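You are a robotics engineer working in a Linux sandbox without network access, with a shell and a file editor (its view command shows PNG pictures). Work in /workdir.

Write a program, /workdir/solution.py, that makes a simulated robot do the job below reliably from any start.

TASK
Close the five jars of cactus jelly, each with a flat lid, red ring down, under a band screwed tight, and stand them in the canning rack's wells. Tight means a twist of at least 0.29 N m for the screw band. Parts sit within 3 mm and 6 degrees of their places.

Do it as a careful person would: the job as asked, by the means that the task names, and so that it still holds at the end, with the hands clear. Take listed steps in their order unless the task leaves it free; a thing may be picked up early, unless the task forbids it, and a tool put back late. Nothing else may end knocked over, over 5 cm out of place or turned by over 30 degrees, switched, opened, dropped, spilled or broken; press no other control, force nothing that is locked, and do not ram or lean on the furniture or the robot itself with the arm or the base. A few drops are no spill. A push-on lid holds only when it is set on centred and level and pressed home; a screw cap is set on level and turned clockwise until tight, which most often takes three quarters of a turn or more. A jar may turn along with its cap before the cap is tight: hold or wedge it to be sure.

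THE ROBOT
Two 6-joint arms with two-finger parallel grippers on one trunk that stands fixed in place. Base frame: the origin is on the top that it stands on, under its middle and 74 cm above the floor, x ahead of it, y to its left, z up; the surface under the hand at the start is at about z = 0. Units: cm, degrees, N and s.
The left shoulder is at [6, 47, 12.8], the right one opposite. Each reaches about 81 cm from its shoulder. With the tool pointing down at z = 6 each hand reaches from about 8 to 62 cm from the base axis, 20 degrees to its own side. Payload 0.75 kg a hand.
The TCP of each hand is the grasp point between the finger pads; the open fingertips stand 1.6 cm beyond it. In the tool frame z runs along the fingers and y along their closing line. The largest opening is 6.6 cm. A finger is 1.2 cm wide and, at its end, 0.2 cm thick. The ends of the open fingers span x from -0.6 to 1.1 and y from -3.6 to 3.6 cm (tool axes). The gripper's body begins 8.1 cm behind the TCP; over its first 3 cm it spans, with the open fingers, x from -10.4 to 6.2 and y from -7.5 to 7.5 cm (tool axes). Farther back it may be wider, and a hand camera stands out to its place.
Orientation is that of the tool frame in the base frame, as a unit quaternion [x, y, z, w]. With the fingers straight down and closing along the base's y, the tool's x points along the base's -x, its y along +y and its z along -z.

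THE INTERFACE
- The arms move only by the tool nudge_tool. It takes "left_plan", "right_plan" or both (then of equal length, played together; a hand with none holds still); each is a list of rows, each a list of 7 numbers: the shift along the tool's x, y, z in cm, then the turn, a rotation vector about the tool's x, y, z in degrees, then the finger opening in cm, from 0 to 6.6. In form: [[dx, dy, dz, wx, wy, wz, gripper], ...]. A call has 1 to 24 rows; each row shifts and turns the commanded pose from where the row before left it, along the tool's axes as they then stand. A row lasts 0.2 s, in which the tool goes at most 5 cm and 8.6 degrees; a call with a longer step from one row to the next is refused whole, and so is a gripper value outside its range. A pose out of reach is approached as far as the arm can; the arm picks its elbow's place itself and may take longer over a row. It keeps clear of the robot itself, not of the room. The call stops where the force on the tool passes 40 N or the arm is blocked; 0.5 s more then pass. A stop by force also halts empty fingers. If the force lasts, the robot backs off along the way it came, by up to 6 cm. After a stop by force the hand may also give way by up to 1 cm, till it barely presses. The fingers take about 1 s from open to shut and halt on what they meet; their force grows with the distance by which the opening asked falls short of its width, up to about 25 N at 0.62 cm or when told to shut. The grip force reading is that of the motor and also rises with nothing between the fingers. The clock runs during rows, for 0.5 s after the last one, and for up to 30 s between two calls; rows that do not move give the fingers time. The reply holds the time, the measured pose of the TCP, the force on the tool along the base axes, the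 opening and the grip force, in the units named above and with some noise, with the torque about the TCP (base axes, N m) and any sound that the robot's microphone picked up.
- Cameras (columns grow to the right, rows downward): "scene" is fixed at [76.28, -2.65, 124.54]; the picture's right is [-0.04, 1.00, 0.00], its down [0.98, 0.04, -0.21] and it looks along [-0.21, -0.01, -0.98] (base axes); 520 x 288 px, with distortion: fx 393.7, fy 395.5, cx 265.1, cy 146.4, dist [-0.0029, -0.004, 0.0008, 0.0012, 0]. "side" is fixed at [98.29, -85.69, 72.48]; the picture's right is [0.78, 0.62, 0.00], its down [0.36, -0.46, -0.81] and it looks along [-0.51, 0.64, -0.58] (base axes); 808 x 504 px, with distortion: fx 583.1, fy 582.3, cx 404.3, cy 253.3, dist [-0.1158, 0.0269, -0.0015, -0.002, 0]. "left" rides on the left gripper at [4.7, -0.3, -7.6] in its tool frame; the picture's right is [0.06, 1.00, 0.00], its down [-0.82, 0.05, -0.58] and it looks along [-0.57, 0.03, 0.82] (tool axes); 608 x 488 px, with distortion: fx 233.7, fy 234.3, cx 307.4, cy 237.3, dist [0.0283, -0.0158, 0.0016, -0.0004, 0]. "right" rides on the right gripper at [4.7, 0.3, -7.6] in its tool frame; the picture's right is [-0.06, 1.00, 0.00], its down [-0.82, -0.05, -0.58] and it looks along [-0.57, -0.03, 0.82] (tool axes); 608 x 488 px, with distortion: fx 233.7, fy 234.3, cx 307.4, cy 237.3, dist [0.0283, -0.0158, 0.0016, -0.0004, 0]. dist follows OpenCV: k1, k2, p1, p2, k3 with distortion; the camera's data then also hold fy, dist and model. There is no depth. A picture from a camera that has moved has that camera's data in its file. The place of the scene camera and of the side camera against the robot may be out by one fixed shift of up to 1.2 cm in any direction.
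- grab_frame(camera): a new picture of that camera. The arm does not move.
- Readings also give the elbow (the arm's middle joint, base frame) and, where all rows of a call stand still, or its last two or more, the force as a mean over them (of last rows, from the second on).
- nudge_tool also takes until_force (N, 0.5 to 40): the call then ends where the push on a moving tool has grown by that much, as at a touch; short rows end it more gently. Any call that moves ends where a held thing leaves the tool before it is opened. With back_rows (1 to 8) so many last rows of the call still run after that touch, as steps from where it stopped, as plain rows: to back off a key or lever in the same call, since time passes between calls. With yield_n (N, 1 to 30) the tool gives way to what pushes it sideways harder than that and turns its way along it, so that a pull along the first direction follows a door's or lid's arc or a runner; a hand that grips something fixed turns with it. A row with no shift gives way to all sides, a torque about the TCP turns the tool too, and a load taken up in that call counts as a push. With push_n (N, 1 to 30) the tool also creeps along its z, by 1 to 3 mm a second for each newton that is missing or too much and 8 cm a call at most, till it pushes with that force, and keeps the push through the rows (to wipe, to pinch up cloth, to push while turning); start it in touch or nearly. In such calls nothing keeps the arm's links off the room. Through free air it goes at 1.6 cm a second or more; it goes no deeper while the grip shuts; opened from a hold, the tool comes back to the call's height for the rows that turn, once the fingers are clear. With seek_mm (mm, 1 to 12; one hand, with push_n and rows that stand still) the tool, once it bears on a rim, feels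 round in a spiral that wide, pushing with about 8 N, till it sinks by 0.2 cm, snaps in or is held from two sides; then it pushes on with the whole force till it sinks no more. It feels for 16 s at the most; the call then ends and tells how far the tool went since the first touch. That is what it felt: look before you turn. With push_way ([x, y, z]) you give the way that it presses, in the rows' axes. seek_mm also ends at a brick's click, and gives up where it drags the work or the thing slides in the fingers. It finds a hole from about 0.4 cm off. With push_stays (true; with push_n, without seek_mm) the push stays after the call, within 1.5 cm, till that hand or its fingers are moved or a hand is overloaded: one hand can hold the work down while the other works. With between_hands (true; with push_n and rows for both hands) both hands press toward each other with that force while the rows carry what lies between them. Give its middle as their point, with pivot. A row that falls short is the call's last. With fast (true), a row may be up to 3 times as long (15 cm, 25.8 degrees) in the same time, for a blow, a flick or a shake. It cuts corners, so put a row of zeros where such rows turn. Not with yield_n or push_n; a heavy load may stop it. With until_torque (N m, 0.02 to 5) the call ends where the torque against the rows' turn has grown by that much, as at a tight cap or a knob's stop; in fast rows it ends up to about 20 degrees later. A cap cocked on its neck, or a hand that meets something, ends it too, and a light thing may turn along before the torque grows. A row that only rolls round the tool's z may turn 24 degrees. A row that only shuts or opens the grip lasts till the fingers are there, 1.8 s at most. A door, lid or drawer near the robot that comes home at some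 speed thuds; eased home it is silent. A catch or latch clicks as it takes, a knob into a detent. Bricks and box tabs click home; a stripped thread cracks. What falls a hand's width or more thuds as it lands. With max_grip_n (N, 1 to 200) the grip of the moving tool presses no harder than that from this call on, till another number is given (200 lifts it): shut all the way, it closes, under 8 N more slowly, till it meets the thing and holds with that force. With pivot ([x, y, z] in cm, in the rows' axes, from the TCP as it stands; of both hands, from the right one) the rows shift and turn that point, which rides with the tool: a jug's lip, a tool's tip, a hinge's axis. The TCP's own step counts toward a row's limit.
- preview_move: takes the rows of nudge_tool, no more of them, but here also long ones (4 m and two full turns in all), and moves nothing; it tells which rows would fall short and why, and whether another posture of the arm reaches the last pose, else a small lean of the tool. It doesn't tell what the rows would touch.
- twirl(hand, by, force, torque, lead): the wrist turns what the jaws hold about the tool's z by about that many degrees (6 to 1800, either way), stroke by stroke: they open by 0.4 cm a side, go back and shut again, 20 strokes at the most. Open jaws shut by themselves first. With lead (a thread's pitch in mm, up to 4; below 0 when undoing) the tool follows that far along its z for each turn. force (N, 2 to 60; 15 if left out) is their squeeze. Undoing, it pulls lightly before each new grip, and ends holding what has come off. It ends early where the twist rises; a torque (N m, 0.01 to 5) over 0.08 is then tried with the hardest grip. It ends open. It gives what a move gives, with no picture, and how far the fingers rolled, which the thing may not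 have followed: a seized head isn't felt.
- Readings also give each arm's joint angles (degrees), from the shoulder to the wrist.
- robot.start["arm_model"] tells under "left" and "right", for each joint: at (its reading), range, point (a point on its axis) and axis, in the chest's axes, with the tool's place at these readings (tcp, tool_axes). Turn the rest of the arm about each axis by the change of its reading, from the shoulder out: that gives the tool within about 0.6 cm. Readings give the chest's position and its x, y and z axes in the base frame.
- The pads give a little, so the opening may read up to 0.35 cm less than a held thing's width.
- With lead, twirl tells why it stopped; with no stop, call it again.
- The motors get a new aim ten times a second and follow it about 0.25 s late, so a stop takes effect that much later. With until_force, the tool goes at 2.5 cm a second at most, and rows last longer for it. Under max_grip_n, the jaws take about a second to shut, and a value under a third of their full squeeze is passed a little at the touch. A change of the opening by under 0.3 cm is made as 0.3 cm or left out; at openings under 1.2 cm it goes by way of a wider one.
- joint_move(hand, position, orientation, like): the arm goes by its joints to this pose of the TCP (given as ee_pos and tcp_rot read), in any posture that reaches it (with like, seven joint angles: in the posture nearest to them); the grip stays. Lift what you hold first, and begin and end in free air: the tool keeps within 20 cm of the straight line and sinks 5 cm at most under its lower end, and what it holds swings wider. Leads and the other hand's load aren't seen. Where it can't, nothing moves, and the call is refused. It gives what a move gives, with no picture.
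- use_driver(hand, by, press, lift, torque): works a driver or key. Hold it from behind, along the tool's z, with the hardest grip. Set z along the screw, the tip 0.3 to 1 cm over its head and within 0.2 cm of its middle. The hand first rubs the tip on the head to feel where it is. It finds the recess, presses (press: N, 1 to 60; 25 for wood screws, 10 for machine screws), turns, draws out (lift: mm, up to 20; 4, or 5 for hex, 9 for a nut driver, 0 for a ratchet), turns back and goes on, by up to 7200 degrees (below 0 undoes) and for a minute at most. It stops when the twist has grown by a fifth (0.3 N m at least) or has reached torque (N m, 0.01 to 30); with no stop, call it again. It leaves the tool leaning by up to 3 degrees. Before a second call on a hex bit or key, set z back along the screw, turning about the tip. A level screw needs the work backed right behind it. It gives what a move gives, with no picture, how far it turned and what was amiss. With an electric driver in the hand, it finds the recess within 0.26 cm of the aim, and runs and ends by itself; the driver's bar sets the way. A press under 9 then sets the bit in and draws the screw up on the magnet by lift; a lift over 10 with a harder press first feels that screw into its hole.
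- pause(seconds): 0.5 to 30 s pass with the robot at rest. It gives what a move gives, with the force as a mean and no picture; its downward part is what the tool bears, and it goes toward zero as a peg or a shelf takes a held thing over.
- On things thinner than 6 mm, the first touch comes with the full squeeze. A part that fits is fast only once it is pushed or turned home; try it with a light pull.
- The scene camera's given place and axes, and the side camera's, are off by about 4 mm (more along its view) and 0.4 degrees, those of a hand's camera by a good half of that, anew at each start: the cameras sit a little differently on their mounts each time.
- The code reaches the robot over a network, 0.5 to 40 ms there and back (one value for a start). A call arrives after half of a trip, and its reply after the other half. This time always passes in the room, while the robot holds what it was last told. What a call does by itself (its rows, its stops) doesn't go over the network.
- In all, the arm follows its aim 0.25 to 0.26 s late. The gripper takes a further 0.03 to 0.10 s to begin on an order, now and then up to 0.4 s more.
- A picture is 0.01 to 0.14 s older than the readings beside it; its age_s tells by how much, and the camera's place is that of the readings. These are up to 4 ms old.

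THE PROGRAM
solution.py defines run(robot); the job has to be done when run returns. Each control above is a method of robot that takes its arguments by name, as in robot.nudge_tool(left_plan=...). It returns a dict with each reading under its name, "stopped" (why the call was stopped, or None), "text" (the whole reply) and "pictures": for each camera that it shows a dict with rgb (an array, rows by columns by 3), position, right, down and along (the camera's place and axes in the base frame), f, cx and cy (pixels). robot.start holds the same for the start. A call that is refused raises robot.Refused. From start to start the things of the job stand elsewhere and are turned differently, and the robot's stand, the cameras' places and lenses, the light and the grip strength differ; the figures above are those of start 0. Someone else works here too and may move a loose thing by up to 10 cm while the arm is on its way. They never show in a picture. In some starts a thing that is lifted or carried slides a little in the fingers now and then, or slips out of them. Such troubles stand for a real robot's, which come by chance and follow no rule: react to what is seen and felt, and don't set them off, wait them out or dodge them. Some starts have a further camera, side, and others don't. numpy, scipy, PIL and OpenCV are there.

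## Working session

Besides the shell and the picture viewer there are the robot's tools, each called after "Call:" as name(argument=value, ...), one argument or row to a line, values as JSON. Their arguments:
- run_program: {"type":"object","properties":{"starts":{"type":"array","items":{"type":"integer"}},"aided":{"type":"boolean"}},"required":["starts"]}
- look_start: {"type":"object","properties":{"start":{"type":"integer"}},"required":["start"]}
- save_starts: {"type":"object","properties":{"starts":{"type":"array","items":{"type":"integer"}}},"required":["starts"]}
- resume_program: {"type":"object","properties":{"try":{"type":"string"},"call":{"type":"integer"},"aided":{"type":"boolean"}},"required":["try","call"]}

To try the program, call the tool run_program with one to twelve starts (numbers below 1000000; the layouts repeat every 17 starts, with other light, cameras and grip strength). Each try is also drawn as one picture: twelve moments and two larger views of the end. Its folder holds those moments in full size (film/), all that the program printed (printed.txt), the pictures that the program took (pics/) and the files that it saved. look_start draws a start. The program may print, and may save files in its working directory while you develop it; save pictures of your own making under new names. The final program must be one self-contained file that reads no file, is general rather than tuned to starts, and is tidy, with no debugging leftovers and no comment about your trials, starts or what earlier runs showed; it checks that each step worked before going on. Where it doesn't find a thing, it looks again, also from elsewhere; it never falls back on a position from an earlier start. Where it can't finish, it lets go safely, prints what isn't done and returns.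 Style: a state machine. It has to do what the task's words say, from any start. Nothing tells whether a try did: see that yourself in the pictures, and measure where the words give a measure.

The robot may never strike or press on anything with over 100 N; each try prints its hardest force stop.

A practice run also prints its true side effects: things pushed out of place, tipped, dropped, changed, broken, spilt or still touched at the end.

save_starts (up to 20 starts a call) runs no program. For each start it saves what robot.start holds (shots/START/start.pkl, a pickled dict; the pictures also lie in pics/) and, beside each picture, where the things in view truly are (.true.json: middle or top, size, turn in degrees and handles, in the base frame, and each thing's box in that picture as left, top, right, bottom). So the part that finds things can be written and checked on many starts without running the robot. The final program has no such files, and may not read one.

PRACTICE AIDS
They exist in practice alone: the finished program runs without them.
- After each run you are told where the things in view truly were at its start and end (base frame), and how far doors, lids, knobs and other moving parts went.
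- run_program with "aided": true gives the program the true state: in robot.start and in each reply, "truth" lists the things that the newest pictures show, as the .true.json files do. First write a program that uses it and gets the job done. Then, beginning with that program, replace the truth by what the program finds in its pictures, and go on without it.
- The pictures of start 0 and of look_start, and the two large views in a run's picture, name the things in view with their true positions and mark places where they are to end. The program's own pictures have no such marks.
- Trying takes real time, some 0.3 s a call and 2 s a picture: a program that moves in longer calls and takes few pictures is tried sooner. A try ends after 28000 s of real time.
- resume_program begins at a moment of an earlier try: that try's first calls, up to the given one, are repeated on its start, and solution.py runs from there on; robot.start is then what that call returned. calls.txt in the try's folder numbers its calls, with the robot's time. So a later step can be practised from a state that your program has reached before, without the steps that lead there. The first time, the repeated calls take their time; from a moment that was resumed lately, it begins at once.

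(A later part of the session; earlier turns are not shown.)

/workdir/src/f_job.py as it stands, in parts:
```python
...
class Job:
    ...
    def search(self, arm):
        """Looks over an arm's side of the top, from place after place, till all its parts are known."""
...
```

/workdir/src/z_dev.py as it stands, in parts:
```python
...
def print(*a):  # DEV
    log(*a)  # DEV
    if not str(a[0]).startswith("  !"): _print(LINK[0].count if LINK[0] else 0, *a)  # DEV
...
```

View /workdir/w/a.png

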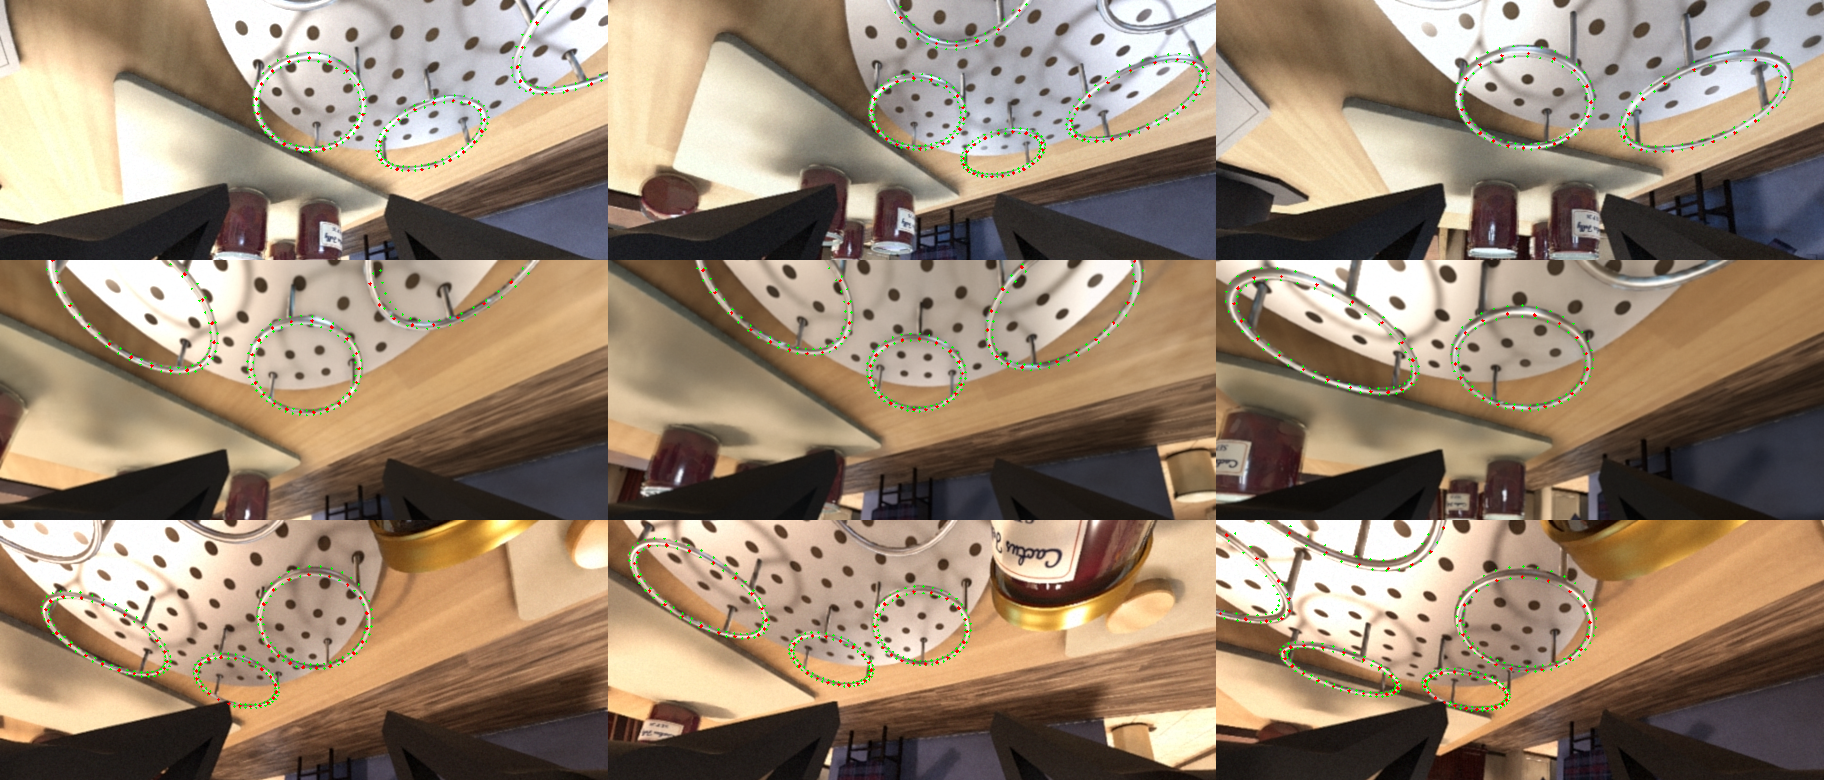

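```bash
cd /workdir && f(){ awk -v a=$2 -v b=$3 '$1>=a && $1<=b' runs/086_start$1/log.txt | grep -v "^[0-9]*   roll" | cut -c1-190; }; f 5 412 444 | grep -v "top\|work"; f 5 470 530 | grep -v "top\|work" | head -30; grep -h "probe" runs/086*/log.txt | awk '{gsub(/\[/," "); gsub(/\]/," "); printf "%s/%s/%s ", $7,$8,$9}'; echo; grep -h "little room" runs/086*/log.txt | awk '{printf "%s%s ", substr($5,1,1), $6}'; echo;  grep -h "tight route" runs/086*/log.txt | awk '{printf "%s%s ", substr($5,1,1), $6}'
```

```text
412 twists [0.32 0.48 0.57 0.54] 0.15509991269366996
412 == inspect_station t 663 real 957
415 == inspect_closed_jar t 666 real 961
417 plan [('0.19', 1, 'l', 44), ('0.19', 3, 'r', 32), ('0.19', 1, 'l', 44), ('0.32', 0, 'r', 44), ('0.21', 1, 'l', 44), ('0.51', 2, 'l', 44)]
417 == take_closed_jar t 668 real 967
421 well 1 [46.58 -3.19  3.65] moved [ 0.33 -0.13  0.  ] [ 0.03 -0.01 -0.2 ] {0: 0.48, 1: 0.57, 2: 0.76, 3: 0.71}
424 closed [-0.01 -0.04  0.02] q 0.71 1.00
426 closed [-0.05  0.06  0.  ] q 0.66 0.58
436 at [ 0.06 -0.06  0.06] [ 0.4 -1.   2.7]
438 == stow t 697 real 1006
444 probe [ 0.06 -0.08  0.  ] foot [ 1.21 -0.97  2.01] F [-3.1  4.6 20.3] 6.32
470 == bring_jar t 747 real 1151
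480 == inspect_station t 765 real 1188
483 == inspect_closed_jar t 770 real 1193
485 plan [('0.22', 2, 'l', 54), ('0.18', 3, 'r', 32), ('0.19', 1, 'l', 44), ('0.34', 0, 'r', 44), ('0.22', 1, 'l', 44), ('0.51', 2, 'l', 44)]
485 == take_closed_jar t 771 real 1198
489 well 2 [ 40.46 -10.67   3.65] moved [-0.01  0.18  0.  ] [-0.01  0.01  0.01] {0: 0.53, 1: 0.49, 2: 0.69, 3: 0.48}
492 closed [ 0.09 -0.06  0.03] q 0.70 0.91
497 closed [-0.12  0.06 -0.04] q 0.66 0.68
502 at [ 0.01 -0.02  0.09] [ 1.3 -1.3  2.1]
504 == stow t 798 real 1227
515 probe [ 0.05 -0.09  0.  ] foot [-0.   -0.06 -1.49] F [ 1.6 -1.9 -0.9] 6.24
516 down [ 0.13  0.   -0.1 ] F [ 1.7  0.5 -0.5]
520 == inspect_closed_jar t 823 real 1275
522 plan [('0.18', 3, 'r', 32), ('0.19', 1, 'l', 44), ('0.33', 0, 'r', 44), ('0.21', 1, 'l', 44), ('0.49', 2, 'l', 44)]
522 == take_closed_jar t 826 real 1281
525 well 3 [ 45.67 -19.     3.65] moved [-0.09 -0.09  0.  ] [0.01 0.01 0.08] {0: 0.56, 3: 0.67}
528 closed [-0.21 -0.24  0.03] q 0.74 1.00
530 closed [ 0.05  0.03 -0.05] q 0.71 0.56
0.16/-0.25/-1.03 0.21/0.16/-1.35 0.06/0.01/-1.54 0.15/-0.05/-1.56 0.22/0.24/-0.63 0.41/0.67/-0.23 0.01/-0.28/-1.36 -0.19/-0.25/-1.29 0.06/0.13/-1.57 -0.06/-0.18/-1.46 0.07/-0.05/-1.52 0.03/-0.21/-1.31 0.11/0.08/-1.5 -0.1/-0.12/-1.39 0.01/-0.34/-0.8 -0.16/0.13/-1.74 0.01/0./-1.28 0.16/0.11/-1.4 -0.03/0./-1.95 0.29/0.56/-0.15 0.44/0.91/-0.13 -0.19/-0.25/-1.63 0.05/-0.15/-1.44 -0.23/0.14/-2.29 0.09/-0.22/-1.43 0.14/-0.05/-1.59 -0.04/-0.01/-1.28 -0.01/0.04/-1.55 -0.06/0.06/-1.66 0.17/-0./-1.33 0.17/0.03/-1.46 0.05/0.07/-1.58 0.22/0.05/-1.58 0.14/-0.1/-1.47 0.39/-0.33/-0.46 1.02/-0.81/5.61 0.17/-0.08/-1.15 0.02/0.14/-1.37 0.03/-0.12/-1.46 0.13/-0.04/-1.64 0.12/-0.22/-1.28 0.11/-0.09/-1.16 -0.01/-0.16/-1.49 0.03/-0.12/-1.69 -0.1/-0.09/-1.58 0.12/0.04/-1.45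 1.21/-0.97/2.01 1.18/-1.15/1.8 0.24/-0.34/1.15 0.7/-0.92/1.3 0.51/-0.59/1.12 1.3/-1.71/1.41 -0./-0.06/-1.49 0.11/0.01/-1.39 -0.06/-0.31/-1.42 -0./-0.03/-1.54 0.01/-0.06/-1.59 0.06/0.07/-1.43 -0.13/0.09/-1.55 -0.07/0.11/-1.88 0.06/0.03/-1.42 0.08/-0.05/-1.49 -0.18/-0.07/-2.45 0.09/0./-1.47 0.03/-0.01/-1.75 0.2/0.01/-1.56 -0.05/0.04/-1.53 0.04/0.07/-1.61 0.05/0.09/-1.52 -0.12/0.15/-2.32 -0./0.1/-1.39 0.2/0.2/-1.7 0.1/-0.19/-1.55 0.15/-0.07/-1.47 
l1.14 r1.15 r1.03 l1.37 l0.82 r0.54 r1.37 l1.34 l1.31 r1.34 r0.84 l1.48 r1.38 l1.38 l1.00 r1.12 l0.58 r1.49 r0.08 r-0.07 r0.07 r-0.06 r0.09 r-0.05 r0.08 r-0.06 r0.09 r-0.02 r0.09 r-0.07 r0.07 r-0.07 r0.06 r0.05 l1.01 r0.75 l1.24 r1.06 r1.39 l1.25 
r-0.01 r-0.94 r-0.2 
```

```bash
cd /workdir && g(){ awk -v a=$2 -v b=$3 '$1>=a && $1<=b' runs/$1/log.txt | grep -v "^[0-9]*   roll" | sed 's/"[a-z]* joints allow[^"]*", //' | cut -c1-175 | grep -v "== re" | head -$4; echo; }; g 062_start5 68 110 14; g 074_start3 826 870 14; g 062_start3 136 170 12; grep -h "^[0-9]* hold jar \[" runs/086*/log.txt | grep -v "d \[ *-*[0-9][0-9]\." | python -c "
import sys,re,numpy as np
R=[]
for l in sys.stdin:
    m=re.search(r'lean ([\d.]+) q ([\d.]+) ([\d.]+).* d \[(.*)\] tilt (\d+)',l)
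    if m: R.append((float(m[2]),abs(float(m[1])-float(m[5])),float(m[4].split()[2]),float(m[5])))
R=np.array(R)
for a,b in ((0,.35),(.35,.4),(.4,.45),(.45,.5),(.5,1)):
    s=R[(R[:,0]>=a)&(R[:,0]<b)]; print(a,len(s),'lean err',np.round(np.sort(s[:,1])[::-1][:6],1),'z',np.round(np.sort(abs(s[:,2]))[::-1][:5],2))
print(np.sort(R[:,3])[::-1][:20])
"
```

```text
69 examine jar [ 60.24 -30.34  10.75] lean 1.5 q 0.88 1.00 | true [60.7, -30.5, 5.8] d [-0.34  0.18  0.15] tilt 0
71 examine jar [ 60.06 -30.4   10.78] lean 0.2 q 0.44 1.00 | true [60.7, -30.5, 5.8] d [-0.65  0.11  0.18] tilt 0
79   ! stop 79 ['right_ee_pos: [59.87, -30.48, 14.81]', 'right_contact_force: [-2.9, -0.2, -0.7]', 'right_gripper_width: 5.6', 'right_elbow: [20.09, -42.61, 39.61]', 'stopped 
79 Trouble: stopped in row 5 (right hand): the held thing left the tool
82 == take_stock t 155 real 176
86 new jar [ 60.01 -30.34  10.65] lean 0.5 q 0.92 0.65 | true [60.5, -30.6, 5.8] d [-0.46  0.28  0.05] tilt 0
86 == next_step t 160 real 182
86 == take_jar t 160 real 182
88 examine jar [ 60.02 -30.46  10.69] lean 1.3 q 0.92 1.00 | true [60.5, -30.6, 5.8] d [-0.38  0.16  0.09] tilt 0
90 examine jar [ 59.96 -30.52  10.77] lean 1.0 q 0.43 1.00 | true [60.5, -30.6, 5.8] d [-0.54  0.16  0.17] tilt 0
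96 hold jar q 0.58 0.80 moved [-0.2  -0.03  0.02] 0.3 w 6.52 30.4 ahead/up [-0.59  1.04]
96 hold jar [ 59.65 -30.55  13.71] lean 0.7 q 0.58 0.80 | true [60.5, -30.6, 8.6] d [-0.87 -0.    0.31] tilt 1
96 == bring_jar t 173 real 197
101 hold jar q 0.57 0.88 moved [ 0.19  0.27 -0.1 ] 0.3 w 6.52 30.3 ahead/up [-0.27  0.94]

826   ! 826 ["row 1 (row 1: the arm can't take that pose from this posture; short by 0.6 cm and 1.0 degrees)"]
831   ! 831 ["row 1 (row 1: the arm can't take that pose from this posture; short by 0.6 cm and 1.0 degrees)"]
832 hold jar q 0.19 0.78 moved [0.46 0.45 0.06] 5.9 w 6.49 29.2 ahead/up [0.89 2.08] True
832 hold jar q 0.55 0.88 moved [1.15 0.74 0.35] 7.8 w 6.49 29.2 ahead/up [1.58 2.37] True
832 hold jar [ 52.18 -48.3   10.81] lean 7.7 q 0.55 0.88 | true [51.7, -48.8, 6.1] d [ 0.18 -0.07 -0.05] tilt 8
832 == bring_jar t 1244 real 2020
833   ! tight route right -0.35
835   ! stop 835 ['right_ee_pos: [57.66, -29.26, 25.59]', 'right_contact_force: [1.1, 1.0, 0.6]', 'right_gripper_width: 5.59', 'right_elbow: [15.01, -44.21, 41.9]', 'stopped i
835 Trouble: stopped in row 14 (right hand): the held thing left the tool
836 == take_stock t 1256 real 2036
866 == next_step t 1301 real 2095
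866 == take_jar t 1301 real 2095
868 examine jar [ 61.54 -47.5   10.48] lean 0.8 q 0.99 1.00 | true [61.4, -47.4, 5.8] d [ 0.19 -0.15 -0.12] tilt 0

136 hold lid q 0.71 0.94 moved [-0.    0.    0.01] 0.1 w 6.37 4.3 ahead/up [0.85 0.43]
136 hold lid [43.48  7.89 13.6 ] lean 0.2 q 0.71 0.94 | true [43.0, 7.9, 13.4] d [ 0.48 -0.01  0.02] tilt 1
136 under it [-0.01 -0.07  0.28] q 0.25 0.65
136 Trouble: the jar is not where it was
137 == put_aside t 232 real 338
140 hold lid q 0.72 0.94 moved [ 0.01  0.   -0.01] 0.3 w 6.37 4.3 ahead/up [0.86 0.41]
140 hold lid [50.63 22.08  4.56] lean 0.3 q 0.72 0.94 | true [50.1, 22.1, 4.3] d [ 0.52 -0.02  0.08] tilt 0
143   ! stop 143 ['left_ee_pos: [48.8, 23.4, 2.77]', 'left_contact_force: [0.3, 0.4, 1.3]', 'left_gripper_width: 6.28', 'left_elbow: [21.1, 38.8, 38.1]', 'stopped in row 4 (le
143 Trouble: stopped in row 4 (left hand): the held thing left the tool
145 == take_stock t 244 real 364
148 work shows jar off 0.03 rise 0.04 lean 13.7
148 top jar [42.47  8.95 10.01] lean 13.7 q 0.70 1.00 | true [41.9, 10.1, 5.4] d [ 0.52 -0.02 -0.06] tilt 14

0 9 lean err [7.9 4.9 3.2 1.5 1.  0.9] z [1.35 1.15 0.66 0.47 0.41]
0.35 12 lean err [4.  3.8 3.5 1.7 1.3 1.2] z [0.95 0.77 0.57 0.51 0.48]
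0.4 17 lean err [4.6 3.1 1.9 1.2 1.1 0.9] z [1.12 0.45 0.44 0.38 0.28]
0.45 17 lean err [1.1 1.  0.9 0.8 0.8 0.7] z [0.42 0.29 0.16 0.15 0.15]
0.5 54 lean err [2.1 1.2 1.2 1.2 0.9 0.9] z [0.24 0.23 0.22 0.2  0.19]
[10. 10.  9.  5.  4.  4.  4.  4.  3.  3.  3.  3.  2.  2.  2.  2.  2.  2.
  2.  1.]
```

```bash
cd /workdir && wc -l src/*.py && cat src/a_base.py src/b_vision.py
```

```text
    92 src/a_base.py
   414 src/b_vision.py
   436 src/c_arm.py
    82 src/d_find.py
   158 src/e_room.py
   931 src/f_job.py
    58 src/z_dev.py
  2171 total
import copy
import itertools
from contextlib import suppress
from functools import cache, partial

import cv2
import numpy as np
from scipy.optimize import least_squares
from scipy.spatial.transform import Rotation

RADIAN = np.pi / 180
UP = np.array([0.0, 0.0, 1.0])
EX, EY = np.array([1.0, 0.0, 0.0]), np.array([0.0, 1.0, 0.0])


# ---------------------------------------------------------------- geometry

def unit(v):
    return v / np.maximum(np.linalg.norm(v, axis=-1, keepdims=True), 1e-9)


def size(v):
    return float(np.linalg.norm(v))


def cross(a, b):
    return a[..., [1, 2, 0]] * b[..., [2, 0, 1]] - a[..., [2, 0, 1]] * b[..., [1, 2, 0]]


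def turn(axis, degrees):
    x, y, z = axis
    skew = np.array([[0, -z, y], [z, 0, -x], [-y, x, 0]], float)
    a = np.radians(degrees)
    return np.eye(3) + np.sin(a) * skew + (1 - np.cos(a)) * skew @ skew


def to_matrix(vector):
    return turn(unit(np.asarray(vector, float)), size(vector))


def to_vector(matrix):
    return Rotation.from_matrix(matrix).as_rotvec(degrees=True)


def angle_between(a, b):
    return float(np.degrees(np.arctan2(size(cross(a, b)), np.dot(a, b))))


def swing(a, b):
    """The shortest rotation that takes direction a to direction b."""
    return turn(unit(cross(a, b)), angle_between(a, b))


def heading(degrees):
    return turn(UP, degrees)[:, 0]


def bearing(v):
    return float(np.degrees(np.arctan2(v[1], v[0])))


def wrap(degrees):
    return (degrees + 180.0) % 360.0 - 180.0


def at_height(p, z):
    return np.array([p[0], p[1], z], float)


def apart(a, b):
    """Distance seen from above."""
    return size(np.asarray(a)[:2] - np.asarray(b)[:2])


def attitude(yaw, pitch=0.0, roll=0.0):
    """Tool axes: fingers down, swung toward the heading yaw by pitch, rolled about themselves."""
    return turn(UP, yaw) @ turn(EY, 180.0 - pitch) @ turn(UP, roll)


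def spokes(normal, count):
    a = unit(cross(normal, EY if abs(normal[1]) < 0.9 else EX))
    t = np.linspace(0, 2 * np.pi, count, endpoint=False)[:, None]
    return np.cos(t) * a + np.sin(t) * cross(normal, a)


def box(xs, ys, zs, step=2.5):
    """Points that fill a box."""
    return np.array(list(itertools.product(*(np.linspace(a, b, int(np.ceil(abs(b - a) / step)) + 1) for a, b in (xs, ys, zs)))))


class Trouble(Exception):
    """A step did not work as it should."""

# ---------------------------------------------------------------- pictures

GREY, RED, GOLD, JELLY = range(4)
ALL, NEAR, FAR, WALL, FOOT = 0, 1, -1, 2, 3

# Radius and height of each kind of part.
BULK = {"lid": (3.36, 0.3), "band": (3.7, 1.65), "jar": (3.4, 9.6), "lying jar": (3.4, 9.6), "closed jar": (3.7, 10.02),
        "rack": (12.3, 3.85), "arm's foot": (7.5, 17.0)}

# The edges of each part, from the middle of its top: radius, height, rounding (of a wall: its length),
# the side of the part that shows it, channel, sign of the outward step.
EDGES = {
    "lid": [(3.36, -0.03, 0.0, ALL, GREY, 0), (2.86, 0.0, 0.0, ALL, GREY, 0), (2.57, -0.08, 0.0, ALL, GREY, 0),
            (1.22, -0.08, 0.0, ALL, GREY, 0), (0.97, -0.06, 0.0, ALL, GREY, 0)],
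    "band": [(2.81, 0.0, 0.0, ALL, GREY, 0), (2.80, -0.05, 0.0, NEAR, GOLD, 1),
             (3.29, -0.17, 0.30, FAR, GOLD, -1), (3.53, -1.42, 0.10, NEAR, GOLD, -1)],
    "jar": [(2.82, 0.0, 0.0, NEAR, RED, -1), (2.83, -0.70, 0.0, FAR, RED, -1),
            (3.20, -0.54, 0.0, NEAR, GREY, 0), (3.20, 0.0, 0.0, FAR, GREY, 0)],
    "lying jar": [(3.05, -2.4, 6.2, WALL, JELLY, -1), (3.05, -8.85, 0.0, FOOT, JELLY, -1), (2.85, -0.7, 0.0, NEAR, JELLY, 0),
                  (3.2, -0.54, 0.0, NEAR, GREY, 0), (3.2, 0.0, 0.0, NEAR, GREY, 0)],
    "closed jar": [(3.55, -1.65, 0.0, NEAR, GOLD, 0), (3.29, -0.30, 0.30, NEAR, GOLD, 0), (3.55, -0.4, 1.0, WALL, GOLD, -1)],
    "well": [(3.75, 0.0, 0.18, ALL, GREY, 0), (3.75, 0.0, -0.18, ALL, GREY, 0)],
}
# The edges that a jar shows from the side, counted from its foot.
FLANK = [(3.41, 6.0, 5.0, WALL, GREY, 0), (3.1, 6.0, 5.0, WALL, GREY, 0), (3.1, 6.0, 5.0, WALL, RED, -1),
         (3.1, 0.75, 0.0, NEAR, GREY, 0), (3.1, 0.75, 0.0, NEAR, RED, -1), (2.7, 0.7, 0.7, NEAR, GREY, 0)]

PLATE_RADIUS = 10.2

# A finger in the tool frame, y counted outward from its pad.
TIP_Z, TIP_FRONT, TIP_BACK, TIP_THICK = 1.56, -0.09, 0.88, 0.21
FRONT_EDGE, BACK_EDGE = np.array([-1.09, 0.30, -3.0]), np.array([0.30, 0.64, -1.5])
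PAD, HEEL = np.array([0.4, 0.0, TIP_Z]), np.array([TIP_BACK, 0.0, TIP_Z])
# The open fingertips are too close for a jar, but the fingers' back edges spread: here they fit its neck, and its band.
WAIST, ROOT = np.array([1.28, 0.0, -0.44]), np.array([1.88, 0.0, -3.44])


def jelly_share(colours):
    """Even behind the glass's reflections, jelly is less green than wood, board or label."""
    r, g, b = np.moveaxis(colours, -1, 0)
    return np.clip((r + b - 2 * g) / (r + b + 2 * g + 60) / 0.1 - 0.2, 0, 1)


class Shot:
    """A picture and the pose of its camera."""

    def __init__(self, picture):
        self.image = np.asarray(picture["rgb"], np.float32)
        self.origin = np.array(picture["position"], float)
        u, _, v = np.linalg.svd(np.array([picture["right"], picture["down"], picture["along"]], float))
        self.axes = u @ v
        self.focal = np.array([picture["f"], picture.get("fy", picture["f"])], float)
        self.middle = np.array([picture["cx"], picture["cy"]], float)
        self.dist = np.array(picture.get("dist", [0.0] * 5), float)
        self.clear = np.zeros(self.image.shape[:2], np.uint8)
        self.clear[3:-3, 3:-3] = 1
        self.slope_cache = {}

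    def move(self, shift, rotation):
        self.origin = rotation @ self.origin + shift
        self.axes = self.axes @ rotation.T

    def project(self, points):
        q = (np.asarray(points, float) - self.origin) @ self.axes.T
        depth = np.maximum(q[..., 2], 0.05)
        x, y = q[..., 0] / depth, q[..., 1] / depth
        r = np.minimum(x * x + y * y, 3.0)
        k1, k2, p1, p2, k3 = self.dist
        gain = 1 + r * (k1 + r * (k2 + r * k3))
        bent = [x * gain + 2 * p1 * x * y + p2 * (r + 2 * x * x), y * gain + p1 * (r + 2 * y * y) + 2 * p2 * x * y]
        return np.stack(bent, -1) * self.focal + self.middle

    def ray(self, pixels):
        lens = np.array([[self.focal[0], 0, self.middle[0]], [0, self.focal[1], self.middle[1]], [0, 0, 1]])
        q = cv2.undistortPoints(np.asarray(pixels, float).reshape(-1, 1, 2), lens, self.dist).reshape(-1, 2)
        return unit(np.c_[q, np.ones(len(q))] @ self.axes)

    def depth(self, point):
        return float((point - self.origin) @ self.axes[2])

    @staticmethod
    def pick(layer, pixels, mode=cv2.INTER_LINEAR):
        grid = np.asarray(pixels, np.float32)
        grid = grid if grid.ndim == 3 else grid.reshape(-1, 1, 2)
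        return cv2.remap(layer, grid, None, mode).reshape(np.shape(pixels)[:-1] + layer.shape[2:])

    def shows(self, pixels):
        return self.pick(self.clear, pixels, cv2.INTER_NEAREST) > 0

    def colours(self, points):
        pixels = self.project(points)
        return self.pick(self.image, pixels)[self.shows(pixels)]

    def slopes(self, channel, blur):
        """The channel's gradient, along columns and along rows."""
        if (channel, blur) not in self.slope_cache:
            image = cv2.GaussianBlur(self.image, (0, 0), blur)
            r, g, b = np.moveaxis(image, 2, 0)
            if channel == GREY:
                layer = np.dstack([90 * np.log((r + g + b) / 3 + 50), 260 * (r - b) / (r + b + 60)])
            elif channel == JELLY:
                layer = 60 * jelly_share(image)
            elif channel == RED:
                layer = 150 * (r - g) / (r + g + 30)
            else:
                layer = 200 * ((r + g) / 2 - b) / ((r + g) / 2 + b + 40)
            gain = max(1.0, blur) / 8
            self.slope_cache[channel, blur] = [cv2.Sobel(layer, -1, i, 1 - i) * gain for i in (1, 0)]
        return self.slope_cache[channel, blur]

    def edge_strength(self, pixels, outward, channel, sign, blur):
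        """How sharply the channel steps across an edge at these pixels (points by samples)."""
        gx, gy = (self.pick(layer, pixels) for layer in self.slopes(channel, blur))
        nx, ny = outward[:, None, 0].astype(np.float32), outward[:, None, 1].astype(np.float32)
        if channel == GREY:
            nx, ny = nx[..., None], ny[..., None]
        across, along = gx * nx + gy * ny, gx * ny - gy * nx
        if channel == GREY:
            return np.linalg.norm(across, axis=-1) - 0.7 * np.linalg.norm(along, axis=-1)
        return (sign * across if sign else np.abs(across)) - 0.7 * np.abs(along)

    def hide(self, points, margin=0):
        """Marks the outline of these points as not to be read."""
        hull = cv2.convexHull(np.clip(self.project(points), -4000, 4000).astype(np.int32))
        cv2.fillConvexPoly(self.clear, hull, 0)
        if margin:
            cv2.polylines(self.clear, [hull], True, 0, 2 * margin)

    def hide_ahead(self, points, margin):
        """The same for a thing that may reach round behind the camera."""
        ahead = points[unit(points - self.origin) @ self.axes[2] > 0.45]
        if len(ahead) > 2:
            self.hide(ahead, margin)

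    def hide_fingers(self, position, axes, opening):
        front, back = np.array([TIP_FRONT, 0, TIP_Z]), np.array([TIP_BACK, 0, TIP_Z])
        outer = back + [0, TIP_THICK, 0]
        blade = [front, back, outer, front + 2.4 * FRONT_EDGE, outer + 3.2 * BACK_EDGE, [-2.0, 3.0, -5.6]]
        root = list(itertools.product((-2.0, 2.35), (0.75, 4.4), (-3.3, -6.5)))
        for part, side in itertools.product((blade, root), (1, -1)):
            self.hide(position + ((np.array(part) + [0, opening / 2, 0]) * [1, side, 1]) @ axes.T, 4)
        palm = np.array(list(itertools.product((-8.0, -1.5), (-6.0, 6.0), (-6.3, -7.5))))
        self.hide(position + palm @ axes.T)


def best_along(strength, steps):
    """For each row of samples, where its peak lies, and how high it is."""
    rows = np.arange(len(strength))
    i = np.clip(strength.argmax(1), 1, len(steps) - 2)
    before, peak, after = strength[rows, i - 1], strength[rows, i], strength[rows, i + 1]
    bend = np.minimum(before - 2 * peak + after, -1e-6)
    where = steps[i] + np.clip(0.5 * (before - after) / bend, -1, 1) * (steps[1] - steps[0])
    return where, np.where((peak >= before) & (peak >= after), peak, 0.0)


def finger_edges(opening):
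    """Points on the fingers' outline as the hand camera sees it, and the way it runs there."""
    front, back = np.array([TIP_FRONT, opening / 2, TIP_Z]), np.array([TIP_BACK, opening / 2, TIP_Z])
    long, short = np.linspace(0.12, 1, 10)[:, None], np.linspace(0.2, 0.8, 6)[:, None]
    points = np.vstack([back + [0, TIP_THICK, 0] + long * BACK_EDGE, back + short * (front - back),
                        front + long * FRONT_EDGE])
    ways = np.vstack([0 * long + BACK_EDGE, 0 * short + back - front, 0 * long - FRONT_EDGE])
    return np.vstack([points, points * [1, -1, 1]]), np.vstack([ways, ways * [-1, 1, -1]])


def plate_edges(feet):
    """The same for the front halves of the octagonal plates that the arms stand on."""
    outward = np.repeat([heading(angle) for angle in range(-90, 91, 45)], 9, 0)
    ways = cross(UP, outward)
    points = PLATE_RADIUS * outward + np.tile(np.linspace(-3.2, 3.2, 9), 5)[:, None] * ways
    return np.vstack([points + at_height(foot, 0.0) for foot in feet]), np.vstack([ways] * len(feet))


def camera_error(shot, points, ways, spans):
    """How far a camera truly sits from its given place, told by edges of the robot, which are sought so many pixels wide."""
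    light = cv2.GaussianBlur(np.log(shot.image.mean(2) + 30), (0, 0), 0.7)
    shift = np.zeros(3)
    for span in spans:
        pixels = shot.project(points - shift)
        along = unit(shot.project(points - shift + 0.01 * ways) - pixels)
        outward = np.c_[along[:, 1], -along[:, 0]]
        steps = np.arange(-span, span + 0.1, 0.5)
        line = pixels[:, None] + steps[:, None] * outward[:, None]
        rise = shot.pick(light, line + 0.5 * outward[:, None]) - shot.pick(light, line - 0.5 * outward[:, None])
        where, height = best_along(np.sign(rise.sum()) * rise, steps)
        found, good = pixels + where[:, None] * outward, (height > 0.05) & shot.shows(pixels)

        def misfit(x):
            return np.r_[np.sum((shot.project(points - x) - found) * outward, 1)[good], np.tile(x / 4, 16)]

        shift = least_squares(misfit, shift, loss="cauchy", f_scale=span / 4).x
    return shift, float(np.sum(np.abs(misfit(shift)[:-48]) < 0.8) / len(points))


class Part:
    """A round part: the middle of its top, its axis, and how well it fitted the picture that it was seen in."""

    def __init__(self, kind, centre, normal=UP, quality=0.0, shown=0.0):
        self.kind, self.centre, self.normal = kind, np.array(centre, float), np.array(normal, float)
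        self.quality, self.shown = quality, shown

    @property
    def lean(self):
        return angle_between(self.normal, UP)

    @property
    def foot(self):
        return self.centre - BULK[self.kind][1] * self.normal

    @property
    def middle(self):
        return (self.centre + self.foot) / 2

    def moved(self, shift, rotation):
        return Part(self.kind, rotation @ self.centre + shift, rotation @ self.normal, self.quality, self.shown)

    def outline(self):
        radius, height = BULK[self.kind]
        levels = np.linspace(self.centre, self.foot, int(height / 3) + 2)
        return (levels[:, None] + radius * spokes(self.normal, 16)).reshape(-1, 3)

    def distance(self, points):
        radius, height = BULK[self.kind]
        along = (points - self.centre) @ self.normal
        out = np.linalg.norm(points - self.centre - along[:, None] * self.normal, axis=1) - radius
        return beyond(np.c_[out, np.abs(along + height / 2) - height / 2])


def beyond(excess):
    """The distance from a solid, given how far points lie beyond each pair of its faces."""
    return np.linalg.norm(np.maximum(excess, 0), axis=1) + np.minimum(excess.max(1), 0)


def edges_of(kind, from_side=False):
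    flank = FLANK if kind == "closed jar" or kind == "jar" and from_side else []
    return EDGES[kind] + [(radius, height - BULK[kind][1], *rest) for radius, height, *rest in flank]


def edge_points(shot, edge, centre, normal, count):
    radius, height, rounding, side = edge[:4]
    if side == WALL:
        toward = cross(cross(normal, shot.origin - centre), normal)
        angle = np.degrees(np.arccos(min(radius / size(toward), 1)))
        out = np.repeat([turn(normal, sign * angle) @ unit(toward) for sign in (1, -1)], int(count * rounding / 20) + 3, 0)
        heights = np.tile(np.linspace(height, height - rounding, len(out) // 2), 2)[:, None]
        along = np.sign(cross(out, toward) @ normal)[:, None] * normal
        return centre + heights * normal + radius * out, along, np.full(len(out), angle > 30)
    out = spokes(normal, count)
    along = cross(normal, out)
    points = centre + height * normal + radius * out
    sight = unit(shot.origin - points)
    if rounding:
        points = points + rounding * unit(cross(along, sight)) * np.sign(sight @ normal)[:, None]
    facing = np.sum(out * sight, 1) * (sight @ normal if side == FOOT else 1)
    return points, along, np.ones(count, bool) if side == ALL else side * facing > 0


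def edge_pixels(shot, edge, centre, normal, count):
    points, along, facing = edge_points(shot, edge, centre, normal, count)
    pixels = shot.project(points)
    way = unit(shot.project(points + 0.01 * along) - pixels)
    outward = np.c_[way[:, 1], -way[:, 0]]
    return points, pixels, outward * np.sign(np.sum(outward * (pixels - pixels.mean(0)))), facing


def agreement(shot, edges, drawn, place, blur):
    """How well drawn edges agree with the picture in each of many trials; place gives their pixels in these."""
    total, count, whole = 0.0, 0.0, 0
    for edge, (points, pixels, outward, facing) in zip(edges, drawn):
        if facing.any():
            at = place(points[facing, None], pixels[facing, None]).astype(np.float32)
            strength, shown = np.maximum(shot.edge_strength(at, outward[facing], *edge[4:], blur), 0), shot.shows(at)
            total, count, whole = total + np.sum(shown * strength / (strength + 4), 0), count + shown.sum(0), whole + facing.sum()
    return np.atleast_1d(total / (count + 0.25 * whole + 1e-6))


def slide_search(shot, edges, centre, normal, reach, deep):
    """Slides the part's edges over the picture, by up to reach cm across and deep cm in depth."""
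    depth = shot.depth(centre)
    span = max(2.0, reach * shot.focal[0] / depth)
    step = max(1.0, span / 14)
    blur = 0.8 if step < 1.3 else 1.4 if step < 2.4 else 2.2
    grid = np.arange(-span, span + 0.01, step)
    shifts = np.array([s for s in itertools.product(grid, grid) if np.hypot(*s) <= span + 0.01])
    growth = max(edge[0] for edge in edges) * shot.focal[0] / depth * deep / depth
    pivot, best = shot.project(centre), (-1.0, None, None)
    drawn = [edge_pixels(shot, edge, centre, normal, int(14 * edge[0]) + 4) for edge in edges]
    for scale in 1 + np.linspace(-1, 1, 2 * int(np.ceil(growth / step)) + 1) * deep / depth:
        score = agreement(shot, edges, drawn, lambda _, pixels: pivot + (pixels - pivot) * scale + shifts, blur)
        if score.max() > best[0]:
            best = (score.max(), shifts[score.argmax()], scale)
    ray = shot.ray(pivot + best[1])[0]
    return shot.origin + ray * depth / best[2] / (ray @ shot.axes[2])


def locate_held(shot, held, slide, swivel):
    """Fits a part that is held, given in tool axes. Between the fingers it can only slide (cm) and swivel (degrees)."""
    (p, r), edges, pivot = shot.tool, edges_of(held.kind, True), PAD if held.kind == "band" else WAIST
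    if held.kind != "band":
        held = held.moved(-EY * (held.centre + held.normal * ((pivot - held.centre) @ held.normal))[1], np.eye(3))
    sideways = unit(cross(EY, held.normal))
    for axis, span, far in ((EY, swivel, slide), (sideways, swivel / 3, 0.45), (EY, swivel / 2, slide / 2), (sideways, 4, 0.15)):
        slides, trials = box((-far, far), (0, 0), (-far, far), 0.15), []
        for angle in 2.0 * np.arange(-(span // 2), span // 2 + 1):
            part = held.moved(pivot - turn(axis, angle) @ pivot, turn(axis, angle))
            drawn = [edge_pixels(shot, edge, p + r @ part.centre, r @ part.normal, int(10 * edge[0]) + 4) for edge in edges]
            score = agreement(shot, edges, drawn, lambda points, _: shot.project(points + slides @ r.T), 2.2)
            score = score - 0.02 * np.linalg.norm(slides, axis=1) - 0.001 * abs(angle)
            trials.append((score.max(), part.moved(slides[score.argmax()], np.eye(3))))
        held = max(trials, key=lambda trial: trial[0])[1]
    return locate(shot, held.kind, p + r @ held.centre, r @ held.normal, 0.0, 0.1, 2.0, True).moved(-r.T @ p, r.T)


def find_edges(shot, edges, centre, normal, span):
    """Points of the part's edges in view: place, outward way in the picture, the real edge's offset, its strength."""
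    steps, found, whole = np.arange(-span - 0.5, span + 0.6, 0.5), [], 0
    for edge in edges:
        points, pixels, outward, facing = edge_pixels(shot, edge, centre, normal, int(26 * edge[0]) + 4)
        strength = shot.edge_strength(pixels[:, None] + steps[:, None] * outward[:, None], outward, *edge[4:], 0.8)
        found.append(np.column_stack([points, outward, *best_along(strength, steps)])[facing & shot.shows(pixels)])
        whole += facing.sum()
    shot.edge_ids = np.concatenate([[i] * len(f) for i, f in enumerate(found)])  # DEV
    found = np.vstack(found)
    return found[:, :3], found[:, 3:5], found[:, 5], found[:, 6], len(found) / max(whole, 1)


def locate(shot, kind, centre, normal=UP, reach=1.0, deep=0.5, lean=3.0, from_side=False):
    """Fits a part near a guess; reach, deep (cm) and lean (degrees) tell how far off the guess may be."""
    edges, centre, normal = edges_of(kind, from_side), np.array(centre, float), unit(np.array(normal, float))
    if shot.depth(centre) < 4:
        return Part(kind, centre, normal)
    guess, sight, tips, slack = centre, unit(centre - shot.origin), spokes(normal, 4)[:2], max(deep, 0.05)
    while reach > 0.12:
        centre = slide_search(shot, edges, centre, normal, reach, deep)
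        reach, deep = reach / 4, deep / 2
    prior = np.vstack([np.r_[0.4 * sight / slack, 0, 0], np.eye(5)[3:] * 1.5 / lean, np.eye(5)[:3] * 0.3])
    for span in (2.5, 2.5, 2.0, 1.5, 1.5):
        points, outward, offset, strength, shown = find_edges(shot, edges, centre, normal, span)
        if np.sum(strength > 1.2) < 15:
            return Part(kind, centre, normal, 0.0, shown)
        pixels = shot.project(points)
        moves = np.sum((shot.project(points + 0.01 * np.eye(3)[:, None]) - pixels) * outward, 2).T / 0.01
        arms = (points - centre) * RADIAN
        rows = np.c_[moves, (arms @ normal)[:, None] * (moves @ tips.T) - (arms @ tips.T) * (moves @ normal)[:, None]]
        drift = np.r_[prior[:3] @ np.r_[guess - centre, -(tips @ normal) / RADIAN], 0, 0, 0]
        sure, x = np.where(strength > 1.2, np.abs(strength) / (np.abs(strength) + 3), 0), np.zeros(5)
        for scale in np.array([4, 2, 1, 1, 1]) * span / 4:
            weighted = rows.T * sure / (1 + ((rows @ x - offset) / scale) ** 2)
            x = np.linalg.solve(weighted @ rows + prior.T @ prior, weighted @ offset + prior.T @ drift)
        centre, normal = centre + x[:3], unit(normal + RADIAN * x[3:] @ tips)
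    return Part(kind, centre, normal, np.mean((sure > 0) & (np.abs(rows @ x - offset) < 0.7)), shown)


def locate_tilted(shot, part):
    """A part that has fitted poorly may lie at a slant."""
    def merit(fit):
        return fit.quality * min(fit.shown + 0.4, 1) + 0.05 * (fit is part)

    best = part
    for slant, count, enough in ((15, 6, 0.58), (30, 9, 0.4)):
        if best.quality < enough:
            normals = [turn(axis, slant) @ part.normal for axis in spokes(part.normal, count)]
            best = max([best, *(locate(shot, part.kind, part.centre, normal, 0.8, 1.2, 12.0) for normal in normals)], key=merit)
    return best


def draw(shot, kind, seen, canvas, zoom=1, corner=(0, 0), colour=(0, 255, 0)):  # DEV
    for edge in edges_of(kind, True):  # DEV
        _, pixels, _, facing = edge_pixels(shot, edge, seen.centre, seen.normal, 40)  # DEV
        for p in ((pixels - corner + 0.5) * zoom - 0.5)[facing & shot.shows(pixels)]:  # DEV
            cv2.circle(canvas, (int(p[0] * 16), int(p[1] * 16)), 12, colour, -1, 8, 4)  # DEV


def ground_plan(shot, height, reach, scale=5):
    """The picture laid out on a level plane round the camera's foot: the plane's points and their pixels."""
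    steps = np.arange(-reach, reach, 1 / scale)
    x, y = np.meshgrid(steps + shot.origin[0], steps + shot.origin[1], indexing="ij")
    points = np.dstack([x, y, np.full_like(x, height)])
    pixels = shot.project(points)
    pixels[unit(points - shot.origin) @ shot.axes[2] < 0.52] = -10
    return points, pixels


def round_things(shot, height, reach, most=14):
    """Where rings about as wide as a jar's mouth show, if they lie at this height."""
    points, pixels = ground_plan(shot, height, reach)
    shown = cv2.erode(shot.shows(pixels).astype(np.float32), np.ones((3, 3)))
    r, g, b = np.moveaxis(cv2.GaussianBlur(shot.pick(shot.image, pixels), (0, 0), 0.7), 2, 0)
    tensor = 0
    for layer in (90 * np.log((r + g + b) / 3 + 50), 260 * (r - b) / (r + b + 60), 150 * (r - g) / (r + g + 30)):
        tensor = tensor + (cv2.Sobel(layer, -1, 1, 0) + 1j * cv2.Sobel(layer, -1, 0, 1)) ** 2 / 64
    tensor = shown * tensor / (np.abs(tensor) + 9)
    steps = np.arange(-22, 23) / 5
    offset = steps + 1j * steps[:, None]
    ring = np.exp(-((np.abs(offset) - 3.1) / 0.6) ** 2).astype(np.float32)
    radial = (ring * np.exp(2j * np.angle(offset))).astype(np.complex64)
    score = sum(cv2.filter2D(np.ascontiguousarray(part(tensor), np.float32), -1, part(radial).copy()) for part in (np.real, np.imag))
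    score = score / (0.7 * cv2.filter2D(shown, -1, ring) + 0.3 * ring.sum())
    peaks = (score == cv2.dilate(score, np.ones((21, 21)))) & (score > 0.2)
    order = np.argsort(-score[peaks])[:most]
    return points[peaks][order], score[peaks][order]


def colour_shares(shot, centre, normal, radii):
    """The shares of red, gold and grey on circles round a point."""
    colours = shot.colours(centre + np.multiply.outer(radii, spokes(normal, 36)).reshape(-1, 3))
    if len(colours) < 10:
        return 0.0, 0.0, 0.0
    r, g, b = colours.T + 4
    red = (g < 0.55 * r) & (b > 0.75 * g)
    gold = (b < 0.56 * g) & (g > 0.6 * r)
    grey = np.minimum(b, g) > 0.72 * r
    return red.mean(), gold.mean(), grey.mean()
```

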